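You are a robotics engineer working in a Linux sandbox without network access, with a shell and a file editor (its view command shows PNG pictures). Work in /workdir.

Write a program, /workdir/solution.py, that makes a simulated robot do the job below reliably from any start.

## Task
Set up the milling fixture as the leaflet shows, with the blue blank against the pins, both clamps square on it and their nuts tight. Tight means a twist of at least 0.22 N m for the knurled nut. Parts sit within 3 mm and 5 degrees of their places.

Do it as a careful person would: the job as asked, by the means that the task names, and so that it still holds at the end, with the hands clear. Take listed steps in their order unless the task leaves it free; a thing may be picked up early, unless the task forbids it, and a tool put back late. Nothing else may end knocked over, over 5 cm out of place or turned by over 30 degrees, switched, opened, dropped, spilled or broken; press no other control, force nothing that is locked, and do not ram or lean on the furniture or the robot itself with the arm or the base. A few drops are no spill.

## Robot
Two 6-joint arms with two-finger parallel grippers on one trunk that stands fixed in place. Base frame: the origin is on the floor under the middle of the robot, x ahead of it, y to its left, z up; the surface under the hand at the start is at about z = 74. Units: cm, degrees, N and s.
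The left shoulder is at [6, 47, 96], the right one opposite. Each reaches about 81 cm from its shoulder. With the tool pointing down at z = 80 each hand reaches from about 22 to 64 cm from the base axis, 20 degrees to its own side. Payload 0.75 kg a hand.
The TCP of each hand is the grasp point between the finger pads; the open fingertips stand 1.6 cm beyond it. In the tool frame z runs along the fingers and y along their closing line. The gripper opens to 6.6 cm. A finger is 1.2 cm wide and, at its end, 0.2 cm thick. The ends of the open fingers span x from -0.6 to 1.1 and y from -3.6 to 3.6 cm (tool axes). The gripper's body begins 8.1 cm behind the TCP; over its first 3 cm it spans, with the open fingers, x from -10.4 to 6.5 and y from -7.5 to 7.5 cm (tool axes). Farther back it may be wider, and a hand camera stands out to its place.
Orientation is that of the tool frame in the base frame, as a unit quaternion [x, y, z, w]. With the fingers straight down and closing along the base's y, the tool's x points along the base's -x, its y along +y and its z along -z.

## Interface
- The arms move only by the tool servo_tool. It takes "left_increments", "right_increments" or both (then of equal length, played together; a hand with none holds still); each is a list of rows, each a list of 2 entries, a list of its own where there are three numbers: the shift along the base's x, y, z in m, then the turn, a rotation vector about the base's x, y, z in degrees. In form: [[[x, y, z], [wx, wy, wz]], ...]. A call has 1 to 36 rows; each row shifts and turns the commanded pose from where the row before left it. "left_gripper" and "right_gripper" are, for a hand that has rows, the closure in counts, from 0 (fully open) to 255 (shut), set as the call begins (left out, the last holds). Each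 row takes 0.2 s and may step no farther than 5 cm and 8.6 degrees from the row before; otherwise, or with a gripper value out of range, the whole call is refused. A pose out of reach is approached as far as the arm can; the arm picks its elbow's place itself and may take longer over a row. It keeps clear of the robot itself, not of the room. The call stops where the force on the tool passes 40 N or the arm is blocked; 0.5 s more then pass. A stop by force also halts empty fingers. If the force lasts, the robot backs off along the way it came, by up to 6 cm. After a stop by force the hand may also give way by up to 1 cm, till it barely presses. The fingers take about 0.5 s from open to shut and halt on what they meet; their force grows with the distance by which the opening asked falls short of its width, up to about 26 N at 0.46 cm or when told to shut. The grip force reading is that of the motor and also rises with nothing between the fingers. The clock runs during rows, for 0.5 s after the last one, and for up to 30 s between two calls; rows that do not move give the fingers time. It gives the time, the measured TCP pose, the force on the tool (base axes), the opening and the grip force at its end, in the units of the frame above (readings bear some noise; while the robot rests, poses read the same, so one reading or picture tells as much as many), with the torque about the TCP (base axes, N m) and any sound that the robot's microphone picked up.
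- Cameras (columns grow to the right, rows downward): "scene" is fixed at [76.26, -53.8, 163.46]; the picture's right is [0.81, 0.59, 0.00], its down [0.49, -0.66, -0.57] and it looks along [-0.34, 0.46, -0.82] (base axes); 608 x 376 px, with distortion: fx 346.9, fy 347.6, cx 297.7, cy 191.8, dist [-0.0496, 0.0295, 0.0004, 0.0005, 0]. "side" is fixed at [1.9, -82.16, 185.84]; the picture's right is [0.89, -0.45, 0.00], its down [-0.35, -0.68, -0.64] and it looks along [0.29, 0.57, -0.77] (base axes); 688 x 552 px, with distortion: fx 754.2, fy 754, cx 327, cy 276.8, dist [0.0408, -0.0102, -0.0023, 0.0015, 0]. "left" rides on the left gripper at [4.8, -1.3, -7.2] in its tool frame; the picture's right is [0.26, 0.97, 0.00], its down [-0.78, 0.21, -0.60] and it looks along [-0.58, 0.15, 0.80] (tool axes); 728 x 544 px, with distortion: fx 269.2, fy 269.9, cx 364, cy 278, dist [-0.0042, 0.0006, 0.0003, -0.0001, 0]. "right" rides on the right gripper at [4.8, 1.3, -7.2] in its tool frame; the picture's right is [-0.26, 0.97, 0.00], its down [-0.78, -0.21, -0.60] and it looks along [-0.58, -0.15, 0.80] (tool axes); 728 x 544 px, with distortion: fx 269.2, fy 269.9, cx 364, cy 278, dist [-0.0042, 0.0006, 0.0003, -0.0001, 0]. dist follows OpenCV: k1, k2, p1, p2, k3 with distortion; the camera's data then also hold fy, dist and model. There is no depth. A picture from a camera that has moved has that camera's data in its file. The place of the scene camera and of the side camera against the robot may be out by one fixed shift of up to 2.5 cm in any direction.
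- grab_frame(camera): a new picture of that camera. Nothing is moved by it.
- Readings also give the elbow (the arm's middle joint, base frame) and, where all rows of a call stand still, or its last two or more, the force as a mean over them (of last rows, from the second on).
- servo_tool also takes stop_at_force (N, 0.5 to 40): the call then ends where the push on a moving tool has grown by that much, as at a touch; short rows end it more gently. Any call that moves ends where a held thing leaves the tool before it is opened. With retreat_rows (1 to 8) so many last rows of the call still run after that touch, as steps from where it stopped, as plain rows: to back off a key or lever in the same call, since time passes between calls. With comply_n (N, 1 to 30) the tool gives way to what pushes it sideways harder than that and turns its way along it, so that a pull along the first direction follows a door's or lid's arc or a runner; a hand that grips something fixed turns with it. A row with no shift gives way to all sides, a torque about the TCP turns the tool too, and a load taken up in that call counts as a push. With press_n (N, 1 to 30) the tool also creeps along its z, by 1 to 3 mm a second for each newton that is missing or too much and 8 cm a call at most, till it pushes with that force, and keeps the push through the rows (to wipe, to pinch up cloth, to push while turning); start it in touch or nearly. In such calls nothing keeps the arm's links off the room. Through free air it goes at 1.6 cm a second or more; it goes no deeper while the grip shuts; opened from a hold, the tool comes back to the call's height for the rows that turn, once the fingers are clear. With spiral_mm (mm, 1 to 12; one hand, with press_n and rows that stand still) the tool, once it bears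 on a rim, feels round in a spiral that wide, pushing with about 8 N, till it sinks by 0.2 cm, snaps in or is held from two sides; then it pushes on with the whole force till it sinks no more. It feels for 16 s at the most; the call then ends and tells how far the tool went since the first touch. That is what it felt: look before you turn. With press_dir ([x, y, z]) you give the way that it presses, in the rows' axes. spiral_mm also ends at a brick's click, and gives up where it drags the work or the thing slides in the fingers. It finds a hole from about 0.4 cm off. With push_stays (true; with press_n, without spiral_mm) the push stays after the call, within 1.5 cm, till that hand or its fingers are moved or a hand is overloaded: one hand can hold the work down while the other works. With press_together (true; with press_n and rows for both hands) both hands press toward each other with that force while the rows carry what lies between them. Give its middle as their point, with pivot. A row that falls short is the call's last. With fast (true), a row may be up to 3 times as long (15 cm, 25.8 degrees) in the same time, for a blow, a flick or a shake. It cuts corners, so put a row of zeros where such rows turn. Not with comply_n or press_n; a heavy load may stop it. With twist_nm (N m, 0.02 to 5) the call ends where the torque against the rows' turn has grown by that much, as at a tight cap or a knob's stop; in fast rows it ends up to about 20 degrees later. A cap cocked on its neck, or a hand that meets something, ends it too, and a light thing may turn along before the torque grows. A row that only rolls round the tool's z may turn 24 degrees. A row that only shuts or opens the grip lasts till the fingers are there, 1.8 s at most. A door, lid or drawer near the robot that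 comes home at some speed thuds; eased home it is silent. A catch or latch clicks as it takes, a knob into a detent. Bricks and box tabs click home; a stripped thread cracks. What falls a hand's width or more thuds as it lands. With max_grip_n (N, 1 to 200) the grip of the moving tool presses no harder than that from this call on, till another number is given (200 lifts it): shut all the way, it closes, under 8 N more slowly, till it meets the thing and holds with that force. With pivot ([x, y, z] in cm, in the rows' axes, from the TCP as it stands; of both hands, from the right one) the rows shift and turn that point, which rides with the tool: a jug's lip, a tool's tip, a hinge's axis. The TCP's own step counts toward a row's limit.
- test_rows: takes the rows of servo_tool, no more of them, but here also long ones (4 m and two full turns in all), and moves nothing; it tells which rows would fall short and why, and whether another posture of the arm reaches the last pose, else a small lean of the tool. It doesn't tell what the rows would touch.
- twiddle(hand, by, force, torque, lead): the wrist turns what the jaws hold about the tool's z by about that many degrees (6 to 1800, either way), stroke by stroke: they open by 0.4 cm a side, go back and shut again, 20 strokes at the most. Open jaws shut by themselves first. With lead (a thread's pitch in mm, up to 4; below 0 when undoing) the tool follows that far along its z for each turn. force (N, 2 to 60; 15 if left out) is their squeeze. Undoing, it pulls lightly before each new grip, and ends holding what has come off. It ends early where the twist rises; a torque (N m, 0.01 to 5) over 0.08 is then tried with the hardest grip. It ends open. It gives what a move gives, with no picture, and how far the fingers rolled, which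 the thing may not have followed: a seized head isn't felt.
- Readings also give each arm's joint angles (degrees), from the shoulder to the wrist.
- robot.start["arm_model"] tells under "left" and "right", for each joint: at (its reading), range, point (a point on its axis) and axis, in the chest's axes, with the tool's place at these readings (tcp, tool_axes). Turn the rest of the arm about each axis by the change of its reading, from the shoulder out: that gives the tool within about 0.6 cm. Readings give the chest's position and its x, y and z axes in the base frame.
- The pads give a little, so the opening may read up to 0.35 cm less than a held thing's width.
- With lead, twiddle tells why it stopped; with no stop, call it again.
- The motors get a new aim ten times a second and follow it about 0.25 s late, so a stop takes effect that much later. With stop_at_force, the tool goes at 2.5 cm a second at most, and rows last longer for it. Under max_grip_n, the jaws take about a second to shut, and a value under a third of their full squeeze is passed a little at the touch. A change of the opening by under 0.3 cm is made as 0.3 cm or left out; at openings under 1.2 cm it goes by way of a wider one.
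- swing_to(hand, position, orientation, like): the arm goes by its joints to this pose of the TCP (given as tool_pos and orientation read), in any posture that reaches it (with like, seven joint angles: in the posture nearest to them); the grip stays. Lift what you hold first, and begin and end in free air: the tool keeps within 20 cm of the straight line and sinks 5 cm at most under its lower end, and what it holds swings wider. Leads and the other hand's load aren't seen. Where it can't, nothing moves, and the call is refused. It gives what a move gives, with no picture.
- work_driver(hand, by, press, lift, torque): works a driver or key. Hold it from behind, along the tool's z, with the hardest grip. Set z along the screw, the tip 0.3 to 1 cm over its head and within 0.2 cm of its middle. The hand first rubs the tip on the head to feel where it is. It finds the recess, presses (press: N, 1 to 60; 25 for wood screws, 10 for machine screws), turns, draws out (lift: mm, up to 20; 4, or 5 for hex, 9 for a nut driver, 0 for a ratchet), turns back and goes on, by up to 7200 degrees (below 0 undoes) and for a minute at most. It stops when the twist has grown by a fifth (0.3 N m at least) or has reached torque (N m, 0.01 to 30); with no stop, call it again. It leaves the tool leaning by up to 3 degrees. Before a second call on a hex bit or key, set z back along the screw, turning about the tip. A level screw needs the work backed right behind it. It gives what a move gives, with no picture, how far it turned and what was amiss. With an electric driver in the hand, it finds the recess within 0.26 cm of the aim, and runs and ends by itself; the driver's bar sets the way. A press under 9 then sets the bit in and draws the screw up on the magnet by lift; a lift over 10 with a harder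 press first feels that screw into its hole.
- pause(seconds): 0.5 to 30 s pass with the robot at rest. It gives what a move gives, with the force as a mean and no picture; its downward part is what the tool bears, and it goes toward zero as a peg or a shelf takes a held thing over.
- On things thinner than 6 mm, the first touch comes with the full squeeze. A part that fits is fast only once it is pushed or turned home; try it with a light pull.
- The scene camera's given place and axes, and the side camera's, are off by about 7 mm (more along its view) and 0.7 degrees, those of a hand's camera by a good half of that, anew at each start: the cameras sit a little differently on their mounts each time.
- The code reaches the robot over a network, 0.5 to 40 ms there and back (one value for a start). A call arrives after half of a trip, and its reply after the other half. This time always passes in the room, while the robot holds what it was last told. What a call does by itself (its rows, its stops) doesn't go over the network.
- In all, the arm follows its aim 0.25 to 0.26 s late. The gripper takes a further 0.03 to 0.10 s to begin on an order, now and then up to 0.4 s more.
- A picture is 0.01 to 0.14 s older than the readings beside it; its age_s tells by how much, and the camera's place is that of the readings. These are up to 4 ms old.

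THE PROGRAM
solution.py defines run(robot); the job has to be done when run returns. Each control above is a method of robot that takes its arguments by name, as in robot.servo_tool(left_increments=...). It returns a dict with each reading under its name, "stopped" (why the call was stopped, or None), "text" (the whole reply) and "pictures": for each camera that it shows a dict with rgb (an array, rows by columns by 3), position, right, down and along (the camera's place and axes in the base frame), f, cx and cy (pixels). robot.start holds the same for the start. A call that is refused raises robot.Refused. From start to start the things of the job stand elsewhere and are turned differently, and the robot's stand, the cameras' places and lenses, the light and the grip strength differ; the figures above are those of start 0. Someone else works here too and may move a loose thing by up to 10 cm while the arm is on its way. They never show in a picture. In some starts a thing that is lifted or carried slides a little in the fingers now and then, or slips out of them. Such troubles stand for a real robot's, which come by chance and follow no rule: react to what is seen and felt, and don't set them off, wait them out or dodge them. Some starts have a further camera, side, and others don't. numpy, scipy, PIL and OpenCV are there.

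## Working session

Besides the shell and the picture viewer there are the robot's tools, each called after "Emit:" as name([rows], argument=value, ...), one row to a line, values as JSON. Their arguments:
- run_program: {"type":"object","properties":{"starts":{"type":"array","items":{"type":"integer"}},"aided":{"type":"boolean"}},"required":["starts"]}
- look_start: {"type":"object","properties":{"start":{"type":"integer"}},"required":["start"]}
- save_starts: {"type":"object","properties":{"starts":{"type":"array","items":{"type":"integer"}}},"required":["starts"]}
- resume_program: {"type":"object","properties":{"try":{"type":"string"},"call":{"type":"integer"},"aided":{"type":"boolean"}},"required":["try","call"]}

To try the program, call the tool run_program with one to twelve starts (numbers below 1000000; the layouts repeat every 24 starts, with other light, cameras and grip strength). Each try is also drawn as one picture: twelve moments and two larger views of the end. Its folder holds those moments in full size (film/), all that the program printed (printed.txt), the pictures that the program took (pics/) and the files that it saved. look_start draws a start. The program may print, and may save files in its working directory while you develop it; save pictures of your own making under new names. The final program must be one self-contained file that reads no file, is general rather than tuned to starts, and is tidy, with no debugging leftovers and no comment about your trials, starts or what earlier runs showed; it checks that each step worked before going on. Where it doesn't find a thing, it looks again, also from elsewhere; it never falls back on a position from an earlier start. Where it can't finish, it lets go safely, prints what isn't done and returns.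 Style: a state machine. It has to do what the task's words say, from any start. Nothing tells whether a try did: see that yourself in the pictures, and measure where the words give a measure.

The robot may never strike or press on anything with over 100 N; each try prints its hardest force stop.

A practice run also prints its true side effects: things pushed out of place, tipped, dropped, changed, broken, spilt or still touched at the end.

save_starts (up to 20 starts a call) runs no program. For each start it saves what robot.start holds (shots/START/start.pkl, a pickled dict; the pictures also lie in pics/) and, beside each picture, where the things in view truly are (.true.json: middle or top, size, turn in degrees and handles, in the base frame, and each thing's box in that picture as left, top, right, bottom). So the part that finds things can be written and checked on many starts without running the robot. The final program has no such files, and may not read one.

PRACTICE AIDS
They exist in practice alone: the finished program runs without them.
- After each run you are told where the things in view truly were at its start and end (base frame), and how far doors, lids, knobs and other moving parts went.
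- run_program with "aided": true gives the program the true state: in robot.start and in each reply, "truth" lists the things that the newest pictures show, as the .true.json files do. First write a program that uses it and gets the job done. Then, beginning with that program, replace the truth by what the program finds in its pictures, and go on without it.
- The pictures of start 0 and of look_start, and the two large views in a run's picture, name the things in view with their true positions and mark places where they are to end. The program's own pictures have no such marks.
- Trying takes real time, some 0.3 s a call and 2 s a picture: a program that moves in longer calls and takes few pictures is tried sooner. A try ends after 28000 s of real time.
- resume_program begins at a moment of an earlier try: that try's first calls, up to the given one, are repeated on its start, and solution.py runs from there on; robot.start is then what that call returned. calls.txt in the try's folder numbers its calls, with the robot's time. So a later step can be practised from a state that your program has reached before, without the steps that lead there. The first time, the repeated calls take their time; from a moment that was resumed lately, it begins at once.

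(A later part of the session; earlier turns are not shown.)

```bash
cd /workdir; cp solution.py /tmp/final_063.py; rm -rf /tmp/src_063; cp -r src /tmp/src_063; for d in runs/063_start*; do echo "$d: $(cat $d/printed.txt | tr '\n' '|')"; done; ls runs/063_start191 runs/063_start191/film
```

```text
runs/063_start180: 
runs/063_start181: 
runs/063_start182: place: stopped in row 5 (right hand): the held thing left the tool; the commanded pose is now the measured one|
runs/063_start183: 
runs/063_start184: 
runs/063_start185: 
runs/063_start186: 
runs/063_start187: 
runs/063_start188: place: stopped in row 5 (right hand): the held thing left the tool; the commanded pose is now the measured one|
runs/063_start189: 
runs/063_start190: 
runs/063_start191: check: the clamp does not sit in its place|
runs/063_start191:
calls.txt
film
film.png
pics
printed.txt
solution.py

runs/063_start191/film:
00_0s.png
01_34s.png
02_103s.png
03_150s.png
04_210s.png
05_298s.png
06_474s.png
07_654s.png
08_805s.png
09_943s.png
10_1162s.png
11_1302s.png
```

View /workdir/runs/063_start191/film.png

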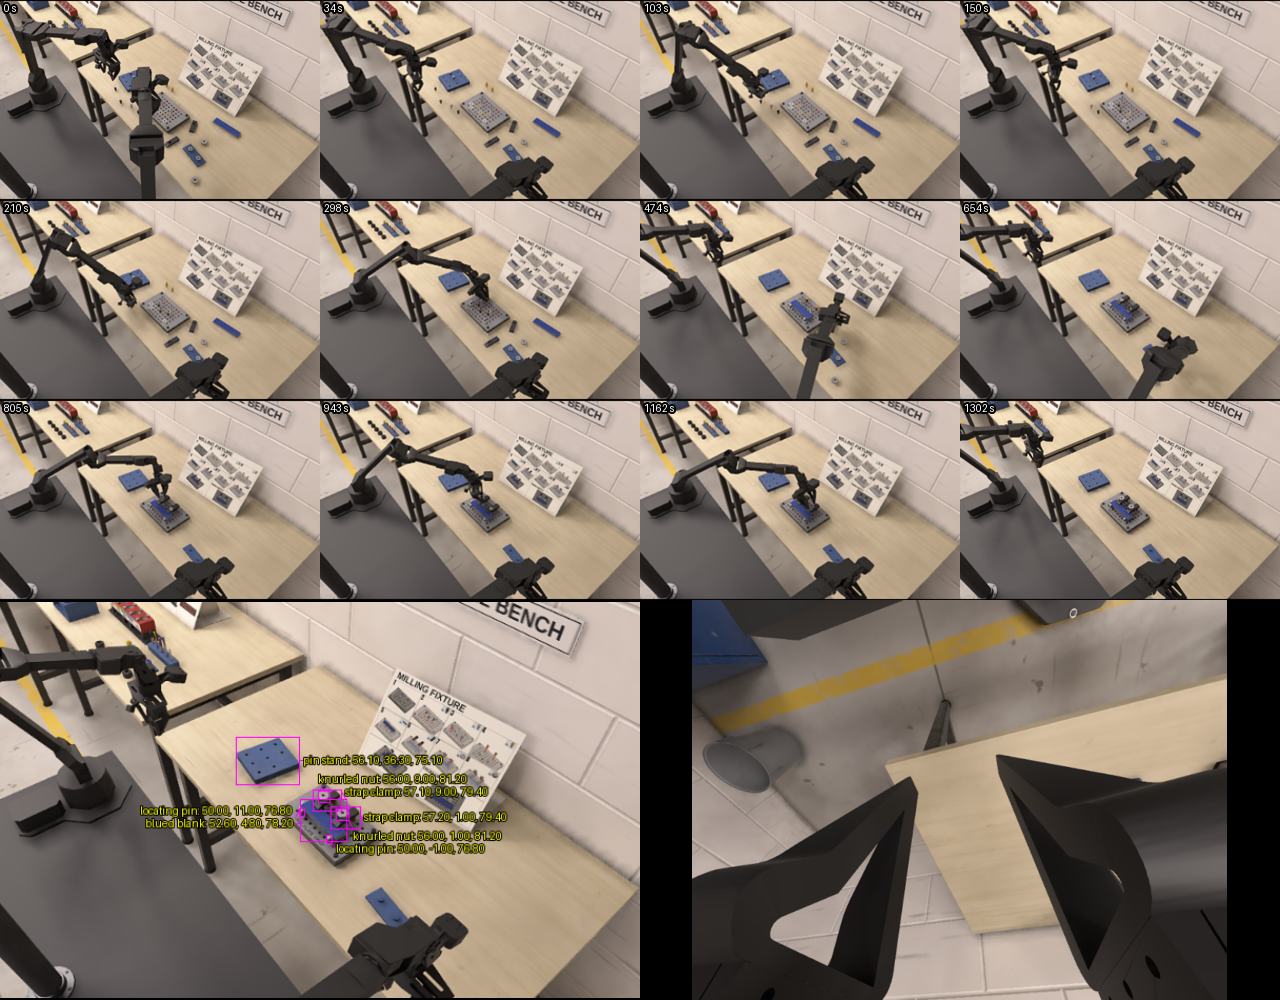

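```bash
cd /workdir; cmp solution.py runs/063_start191/solution.py && echo same; tail -45 runs/063_start180/calls.txt | cut -c1-260; grep -n "open(\|pickle\|import \|truth\|print(" solution.py; grep -n -i "trial\|start [0-9]\|earlier run\|debug\|TODO\|XXX" solution.py; python3 -m pyflakes solution.py 2>/dev/null
```

```text
same
581 987.8 s servo_tool
582 988.7 s servo_tool
583 989.6 s servo_tool
584 990.5 s servo_tool
585 991.4 s servo_tool
586 992.6 s servo_tool
587 993.7 s servo_tool
588 994.5 s servo_tool
589 995.4 s servo_tool
590 996.3 s servo_tool
591 997.2 s servo_tool
592 998.1 s servo_tool
593 999.3 s servo_tool
594 1000.5 s servo_tool
595 1001.4 s servo_tool
596 1002.1 s servo_tool
597 1003.0 s servo_tool
598 1003.9 s servo_tool
599 1004.8 s servo_tool
600 1005.7 s servo_tool
601 1006.9 s servo_tool
602 1008.0 s servo_tool
603 1008.8 s servo_tool
604 1009.7 s servo_tool
605 1010.6 s servo_tool
606 1011.5 s servo_tool
607 1012.4 s servo_tool
608 1013.2 s servo_tool
609 1015.1 s servo_tool
610 1015.8 s servo_tool
611 1016.5 s servo_tool
612 1017.5 s servo_tool
613 1018.5 s servo_tool
614 1019.5 s servo_tool
615 1020.4 s servo_tool
616 1022.1 s servo_tool
617 1023.5 s servo_tool
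618 1023.7 s grab_frame
619 1026.6 s servo_tool
620 1026.9 s grab_frame
621 1029.3 s servo_tool
622 1029.6 s grab_frame
623 1032.8 s servo_tool
624 1033.1 s grab_frame
625 1037.0 s servo_tool
5:import collections
6:import enum
7:import functools
8:import itertools
9:import time
10:from dataclasses import dataclass
12:import cv2
13:import numpy as np
14:from scipy.optimize import least_squares
15:from scipy.spatial import ConvexHull
2000:                print(f"{self.state.name.lower()}: {trouble}")
2116:        print(f"choose: no hand can get at the {self.part.kind}")
2247:            print("tighten: the nut has not caught its thread")
2264:            print(f"check: the {part.kind} is not where it was put")
2280:                    print(f"not done: a {kind} has not kept its place")
2317:            print("not done: the plate was not found, so no part is in its place")
2319:            print(f"not done: a {kind} is not in its place")
```

```bash
cd /workdir; cat src/57_screw.py; sed -n 1,400p src/60_job.py
```

```text
# ---------------------------------------------------------------- screwing

STROKE_STEP, NUT_OPENING, PITCH = 7.5 * DEG, 4.2, 0.125
TIGHT = 0.26  # N m, with a margin over the 0.22 that the job asks for


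class Wrench:
    """One arm's hold on a nut, and the longest range of headings through which it turns clockwise about the stud."""

    def __init__(self, world, arm, nut, place, hold):
        self.arm, self.hold = arm, hold
        self.seat, self.height = place.pose[:3, 3], place.entry
        around = Surroundings(world.bodies(nut), self.seat)
        runs, last = [[]], None
        for heading in arm.bearing(self.seat) - np.arange(-20, 21) * STROKE_STEP:
            q = arm.solve(self.tool(heading), -2 * DEG)
            fine = q is not None and around.hand_gap(self.tool(heading, self.height), NUT_OPENING, WIDTHS["nut"]) > 0.3
            if not fine or (last is not None and np.abs(q - last).max() > 22 * DEG):
                runs.append([])
            if fine:
                runs[-1].append(heading)
            last = q
        self.headings = np.array(max(runs, key=len))

    def tool(self, heading, sink=0.0):
        return frame(self.seat + (self.height - sink) * UP, rot_z(heading)) @ inverse(self.hold)

    @property
    def heading(self):
        bearing = self.arm.bearing(self.seat)
        return bearing + wrap(heading_of(self.arm.pose) - bearing)

    def middle(self, count):
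        """So many headings from the middle of the range."""
        return self.headings[max(0, (len(self.headings) - count) // 2):][:count]

    def turn(self, heading, sink=0.0, **options):
        """Turn about the stud to a heading; tells whether the turn went through."""
        count = int(abs(heading - self.heading) / STROKE_STEP) + 1
        path = [self.arm.need(self.tool(step, sink)) for step in np.linspace(self.heading, heading, count + 1)[1:]]
        try:
            self.arm.follow(path, free=False, **options)
        except Stopped:
            return False
        return True

    def go_back(self, heading):
        """Open the fingers and turn back, raised so that they stay off the clamp."""
        self.turn(self.heading, -0.6, **self.arm.opened(NUT_OPENING))
        if not self.turn(heading, -0.5):
            raise Trouble("the open fingers met something by the nut")

    def grip(self, heading, sink=0.0):
        self.arm.settle(self.tool(heading, sink), [0.12, 0.12, 0.2])
        self.arm.grip(0)
        if abs(self.arm.width - WIDTHS["nut"]) > 0.4:
            raise Trouble("the fingers missed the nut")

    def short_stroke(self, heading):
        """The torques that the wrist reads over a stroke too short for the nut to work out of the fingers."""
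        torques = []
        for step in (8, 16, 24):
            if self.turn(heading - step * DEG):
                torques.append(self.arm.torque)
        return torques or [0.0]

    def pull_up(self):
        """Work the nut tight, till the pads slip on its knurl; gives the highest twist beyond the wrist's friction."""
        starts = self.middle(8)[:4]
        self.go_back(starts[0])
        idle, most = np.mean(self.short_stroke(starts[0])), 0.0
        for count in range(10):
            start = starts[count % len(starts)]
            self.go_back(start)
            self.grip(start)
            most = max(most, max(self.short_stroke(start)) - idle)
            if (count >= 1 and most < 0.12) or (count >= 4 and most > TIGHT):
                break
        return most

# ---------------------------------------------------------------- the job

class State(enum.Enum):
    SURVEY = enum.auto()
    CHOOSE = enum.auto()
    SEARCH = enum.auto()
    DRAG = enum.auto()
    PICK = enum.auto()
    PLACE = enum.auto()
    THREAD = enum.auto()
    TIGHTEN = enum.auto()
    CHECK = enum.auto()
    INSPECT = enum.auto()
    RECOVER = enum.auto()
    FINISH = enum.auto()
    DONE = enum.auto()


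class Job:
    """The state machine; each state is a method that gives the next state."""

    PATIENCE = 26

    def __init__(self, robot):
        self.link = Link(robot)
        self.arms = list(self.link.arms.values())
        self.world = self.hand = self.part = self.plan = self.left_in = self.lost = None
        self.hands, self.steps, self.seated, self.tight, self.phantoms = {}, [], [], [], []
        self.rounds, self.troubles = collections.Counter(), collections.Counter()
        self.state = State.SURVEY

    def run(self):
        while self.state is not State.DONE:
            if self.state in (State.CHOOSE, State.RECOVER):
                self.rounds[len(self.seated)] += 1
                if self.rounds[len(self.seated)] > self.PATIENCE:
                    self.state = State.FINISH
            try:
                self.state = getattr(self, self.state.name.lower())()
            except (Trouble, ValueError, cv2.error) as trouble:
                print(f"{self.state.name.lower()}: {trouble}")
                self.troubles[self.part] += 1
                if self.state in (State.PICK, State.PLACE, State.CHECK) and isinstance(self.plan, Carry):
                    self.plan.arm.failed.append(self.plan.pick if self.state is State.PICK else self.plan.drop)
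                self.state = State.DONE if self.state is State.FINISH else State.RECOVER

    # ----- helpers

    @property
    def step(self):
        return self.steps[len(self.seated)]

    def loose(self, *kinds):
        return [part for part in self.world.of_kind(*kinds) if part not in self.seated]

    def goal_of(self, part):
        return next(place for kind, place in self.steps[len(self.seated):] if kind == part.kind)

    def use(self, arm):
        """Make one hand the working one, with the other out of its way."""
        for other in self.hands.values():
            if other.arm is not arm:
                other.park()
        self.hand = self.hands[arm]
        return self.hand

    def believed(self, found):
        """The things found, less those that were twice looked for in vain at the same place; doubtful ones last."""
        def doubts(thing):
            return sum(other.kind == thing.kind and overlap(thing, other) for other in self.phantoms)

        return sorted([thing for thing in found if doubts(thing) < 2], key=doubts)

    def take_stock(self, views, kinds):
        """Find anew the things of some kinds that are not yet in their places."""
        world = self.world
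        world.things = [thing for thing in world.things if thing not in self.loose(*kinds)]
        for kind, count in COUNTS.items():
            missing = count - len(world.of_kind(kind))
            if missing and kind in kinds:
                found = find(world, views, kind, np.array([55, 0, world.bench]), (33, 72))
                world.things += self.believed(found)[:missing]

    def views_of(self, spot):
        """Pictures of a spot from three sides."""
        hand, views = self.use(min(self.arms, key=lambda arm: np.linalg.norm(arm.shoulder - spot))), []
        for swivel in (0, 35, -35):
            heading = hand.arm.bearing(spot) + swivel * DEG
            tool = view_pose(hand.arm, spot, 24, heading, 5 * DEG, self.world.bench + 14)
            if tool is not None:
                hand.travel(tool, **hand.arm.opened(FULL_OPENING))
                views.append(hand.look(spot))
        return views

    def lose(self, part):
        self.lost = part
        self.world.things.remove(part)
        self.world.upset.add(part.kind)
        return State.SEARCH

    def look_again(self, part):
        """Fit a resting part in a close picture; gives how it has moved, or None where it is not there."""
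        before, view = part.pose, self.hand.look(part.middle)
        if before[2, 3] > self.world.bench + 2:
            least = 0.27 if is_upright(before) else 0.17
        else:
            least = 0.52 if part.kind in PERIODS else 0.27
        if fit_resting(part, [view], self.world.bodies(part), 0.9, min(0.25, 0.8 / part.shape.radius)) > least:
            return part.pose @ inverse(before)
        self.phantoms.append(Thing(part.kind, before))
        return None

    # ----- states

    def survey(self):
        """Calibrate both arms on the plate and look over the bench."""
        survey, views = Survey(self.arms, BENCH), []
        for arm in self.arms:
            arm.swing(posted(arm, PARKED))
        for arm in self.arms:
            views += calibrate(arm, survey) + scan(arm, LOOKOUTS[1:])
        self.world = World(survey.plate)
        for arm in self.arms:
            arm.wood = wood_colour([arm.place(view) for view in views if view.arm is arm], self.world.bench)
        self.world.outline = bench_outline(self.world, views)
        self.hands = {arm: Hand(arm, self.world) for arm in self.arms}
        self.steps = leaflet_steps(survey.plate)
        self.take_stock(views, COUNTS)
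        return State.CHOOSE

    def choose(self):
        """Pick the part for the leaflet's next step, or one that is in its way, and plan how to move it."""
        if len(self.seated) == len(self.steps):
            return State.INSPECT
        kind, place = self.step
        room = [Thing(kind, shifted(place.pose, rise * UP)) for rise in (0, place.entry)]
        parts = [part for part in self.loose(*HEIGHTS) if any(overlap(part, taken) for taken in room)]
        for self.part in parts:
            if kind == self.part.kind == "nut" and on_axis(self.part, place):
                return State.TIGHTEN
            if kind == self.part.kind and sits(self.part, place):
                self.seated.append(self.part)
                return State.CHOOSE
        parts = parts or self.loose(kind)
        if not parts:
            return State.SEARCH
        parts.sort(key=lambda part: np.linalg.norm(part.middle - place.pose[:3, 3])
                   + 60 * (part.kind in PEGS and not is_upright(part.pose)) + 50 * (self.troubles[part] // 2))
        for self.part in parts:
            goal = self.goal_of(self.part)
            self.plan = plan_carry(self.world, self.arms, self.part, goal, direct=self.part.kind == kind)
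            draggable = self.part.kind in PERIODS and self.part.middle[2] < self.world.bench + 1.5
            if draggable and (self.plan is None or 14 < self.plan.cost < TUMBLED_COST):
                self.plan = plan_drag(self.world, self.arms, self.part) or self.plan
            if self.plan:
                return State.PICK if isinstance(self.plan, Carry) else State.DRAG
        print(f"choose: no hand can get at the {self.part.kind}")
        self.rounds[len(self.seated)] += 4
        self.phantoms.append(Thing(self.part.kind, self.part.pose))
        return self.lose(self.part)

    def search(self):
        """Look for a missing part: first near where it was lost, then all over the bench, then on the plate."""
        world, kind, views, lost, self.lost = self.world, self.step[0], [], self.lost, None
        if lost:
            kind, spot = lost.kind, np.r_[lost.middle[:2], world.bench]
            views = self.views_of(spot)
            found = self.believed(find(world, views, kind, spot, (15, 15))) if views else []
            if found:
                world.things.append(found[0])
                return State.CHOOSE
        swivel = (15, -15, 0)[self.rounds[len(self.seated)] % 3]
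        for arm in self.arms:
            self.use(arm).travel(posted(arm, LOOKOUTS[0]))
            views += scan(arm, LOOKOUTS, swivel)
        self.take_stock(views, ("stand", "board", kind))
        if len(world.of_kind(kind)) < COUNTS[kind]:
            for top in world.of_kind(*TOPS):
                world.things += self.believed(find_on_top(world, self.views_of(top.middle), kind, top))[:1]
                if len(world.of_kind(kind)) == COUNTS[kind]:
                    break
        if not self.loose(kind):
            self.take_stock(views, COUNTS)
        if not self.loose(kind):
            self.rounds[len(self.seated)] += 5
            self.phantoms.clear()
            raise Trouble(f"no {kind} is to be seen")
        return State.CHOOSE

    def drag(self):
        """Draw a part in with the shut fingertips on its top."""
        plan, part = self.plan, self.part
        hand, before = self.use(plan.arm), part.middle
        hand.travel(shifted(plan.start, HOVER * UP), **plan.arm.opened(0))
        change = self.look_again(part)
        if change is None:
            return self.lose(part)
        if np.linalg.norm(part.middle - before) > 0.8:
            return State.CHOOSE
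        plan.arm.line(shifted(plan.start, carry(change, plan.start[:3, 3]) - plan.start[:3, 3]), 1.0, free=False)
        plan.arm.press(6, 1.2 * plan.stroke)
        hand.lift(HOVER)
        part.pose = change @ plan.result
        return self.lose(part)

    def pick(self):
        """Go over the part, see that it is still there, and take it."""
        plan, part = self.plan, self.part
        hand, before = self.use(plan.arm), part.middle
        hand.travel(shifted(plan.pick, HOVER * UP), **plan.arm.opened(plan.opening))
        change = self.look_again(part)
        if change is None:
            return self.lose(part)
        tool = change @ plan.pick
        if np.linalg.norm(part.middle - before) > 0.8 or plan.arm.solve(tool, 3 * DEG) is None:
            return State.CHOOSE
        hand.take(part, tool, plan.hold.span)
        hand.lift(HOVER)
        return State.PLACE

    def place(self):
        """Bring the held part to its place, and let it go there."""
        hand, place, kind = self.hand, self.plan.place, self.part.kind
        self.left_in, final = place, place is self.step[1]
        aside = place.pose[:3, :3] @ [0.4, -0.6, 0] if final and kind == "blank" else np.zeros(3)
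        over = shifted(place.pose, aside + (place.entry + (1.3 if place.entry else 2.3)) * UP)
        hand.travel(hand.tool_for(over, self.plan.drop))
        if place.entry:
            hand.enter(place)
        else:
            hand.align(shifted(over, -0.5 * UP))
        if kind == "nut" and final:
            return State.THREAD
        if not place.release:
            hand.lay(shifted(place.pose, aside), final)
        self.part.pose = place.pose
        if aside.any():
            hand.push_home(place, self.plan.leaving)
        else:
            hand.let_go(self.plan.leaving)
        hand.lift(HOVER)
        return State.CHECK

    def thread(self):
        """Start the held nut on its thread."""
        hand, place, nut = self.hand, self.step[1], self.part
        arm, nut.pose = hand.arm, hand.held_pose
        hold = inverse(arm.pose) @ frame(nut.pose[:3, 3], rot_z(heading_of(arm.pose)))
        wrench = Wrench(self.world, arm, nut, place, hold)
        wrench.height = hand.above(place)
        try:
            wrench.turn(max(wrench.heading - 60 * DEG, wrench.headings.min(initial=wrench.heading - 10 * DEG)), 0.15)
        finally:
            hand.let_go(NUT_OPENING)
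        hand.lift(HOVER)
        return State.CHECK

    def tighten(self):
        """Run the nut down its stud, stroke by stroke, and pull it up tight."""
        nut, place = self.part, self.step[1]
        ways = [(Wrench(self.world, arm, nut, place, hold.pose), hold.cost)
                for arm in self.arms for hold in holds_of("nut") if not hold.lying]
        wrench = max(ways, key=lambda way: min(len(way[0].headings), 30) - 6 * way[1])[0]
        if len(wrench.headings) < 5:
            raise Trouble("no hand can turn the nut")
        arm, hand, turned = wrench.arm, self.use(wrench.arm), 0.0
        wrench.height = nut.pose[2, 3] - place.pose[2, 3]
        hand.travel(shifted(wrench.tool(wrench.headings[0]), HOVER * UP), **arm.opened(NUT_OPENING))
        arm.line(wrench.tool(wrench.headings[0]), 1.0)
        try:
            while nut not in self.tight and turned < (3 if wrench.height > 0.62 else 10) * 2 * np.pi:
                low = wrench.height < 0.22
                first, last = wrench.middle(13 if low else 99)[[0, -1]]
                wrench.go_back(first)
                if fit_placed(nut, place, [hand.look(wrench.seat)], self.world.bodies(nut)) > SEEN:
                    wrench.height = nut.pose[2, 3] - place.pose[2, 3]
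                wrench.grip(first, -0.3)
                free = wrench.turn(last, -0.2, twist_nm=0.15 if low else 0.25) and arm.torque < 0.27
                turned += first - last
                wrench.height = max(0.0, wrench.height - PITCH * (first - last) / (2 * np.pi))
                if not free and wrench.pull_up() > TIGHT:
                    self.tight.append(nut)
        finally:
            nut.pose = shifted(place.pose, wrench.height * UP)
            hand.let_go(NUT_OPENING)
        hand.lift(HOVER)
        if nut not in self.tight and wrench.height > 0.62:
            print("tighten: the nut has not caught its thread")
            self.plan = plan_carry(self.world, self.arms, nut, place)
            return State.PICK if self.plan else State.CHOOSE
        self.left_in = place
        return State.CHECK

    def check(self):
        """See whether the part rests where it was put, if need be from more sides."""
        part, place = self.part, self.left_in
        final, spot = place is self.step[1], place.pose[:3, 3]
        if not final and not place.entry:
            return self.lose(part) if self.look_again(part) is None else State.CHOOSE
        riding = part.kind == "nut" and part not in self.tight
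        seen = find_placed(self.world, part, place, [self.hand.look(spot)])
        if not seen or not (riding or sits(part, place)):
            seen = find_placed(self.world, part, place, self.views_of(spot))
        if not seen:
            print(f"check: the {part.kind} is not where it was put")
            return self.lose(part)
        if not riding:
            if not sits(part, place):
                self.tight = [nut for nut in self.tight if nut is not part]
                raise Trouble(f"the {part.kind} does not sit in its place")
            part.pose = place.pose if place.release else part.pose
            self.seated += [part] if final else []
        return State.CHOOSE

    def inspect(self):
        """See that the blank and the clamps have kept their places while the nuts were tightened."""
        views = self.views_of(self.world.plate[:3, 3] + 2 * UP)
        for part, (kind, place) in zip(self.seated, self.steps):
            if kind in PERIODS:
                if fit_placed(part, place, views, self.world.bodies(part)) < SEEN or not sits(part, place, 1):
                    print(f"not done: a {kind} has not kept its place")
        return State.FINISH

    def recover(self):
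        """After any trouble: get the hand clear, then go on with the part if it is still held, or look for it."""
        hand = self.hand
        if hand is None:
            return State.CHOOSE if self.steps else State.SURVEY
        part = hand.part
        hand.arm.get_in_step()
        if part and part.kind == "nut" and hand.has_entered(self.step[1], -0.08, 0.35):
            self.left_in = self.step[1]
            hand.let_go(NUT_OPENING)
            hand.lift(HOVER)
            return State.CHECK
        if not hand.holds():
            if part:
                part.pose = hand.held_pose
                hand.let_go(max(hand.arm.width + 1, self.plan.leaving))
            hand.lift(HOVER)
            return self.lose(part) if part else State.CHOOSE
        hand.lift(HOVER)
        if self.troubles[part] % 4:
            hand.measure_grasp(hand.look(hand.held_pose[:3, 3]))
            part.pose = hand.held_pose
            direct = part.kind == self.step[0] and self.troubles[part] % 4 < 3
            held = hand.arm, Hold(hand.grasp, 0, span=hand.span)
            plan = plan_carry(self.world, self.arms, part, self.goal_of(part), held, direct)
            if plan:
                self.plan = plan
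                return State.PLACE
        hand.set_down(central_spots(self.world, self.arms))
        return self.lose(part)

    def finish(self):
        """Put down what is held, take the hands away and tell what is not done."""
        if not self.steps:
            print("not done: the plate was not found, so no part is in its place")
        for kind, _ in self.steps[len(self.seated):]:
            print(f"not done: a {kind} is not in its place")
        for hand in self.hands.values():
            if hand.part:
                hand.set_down(central_spots(self.world, self.arms))
            hand.park()
        return State.DONE


def run(robot):
    Job(robot).run()
```

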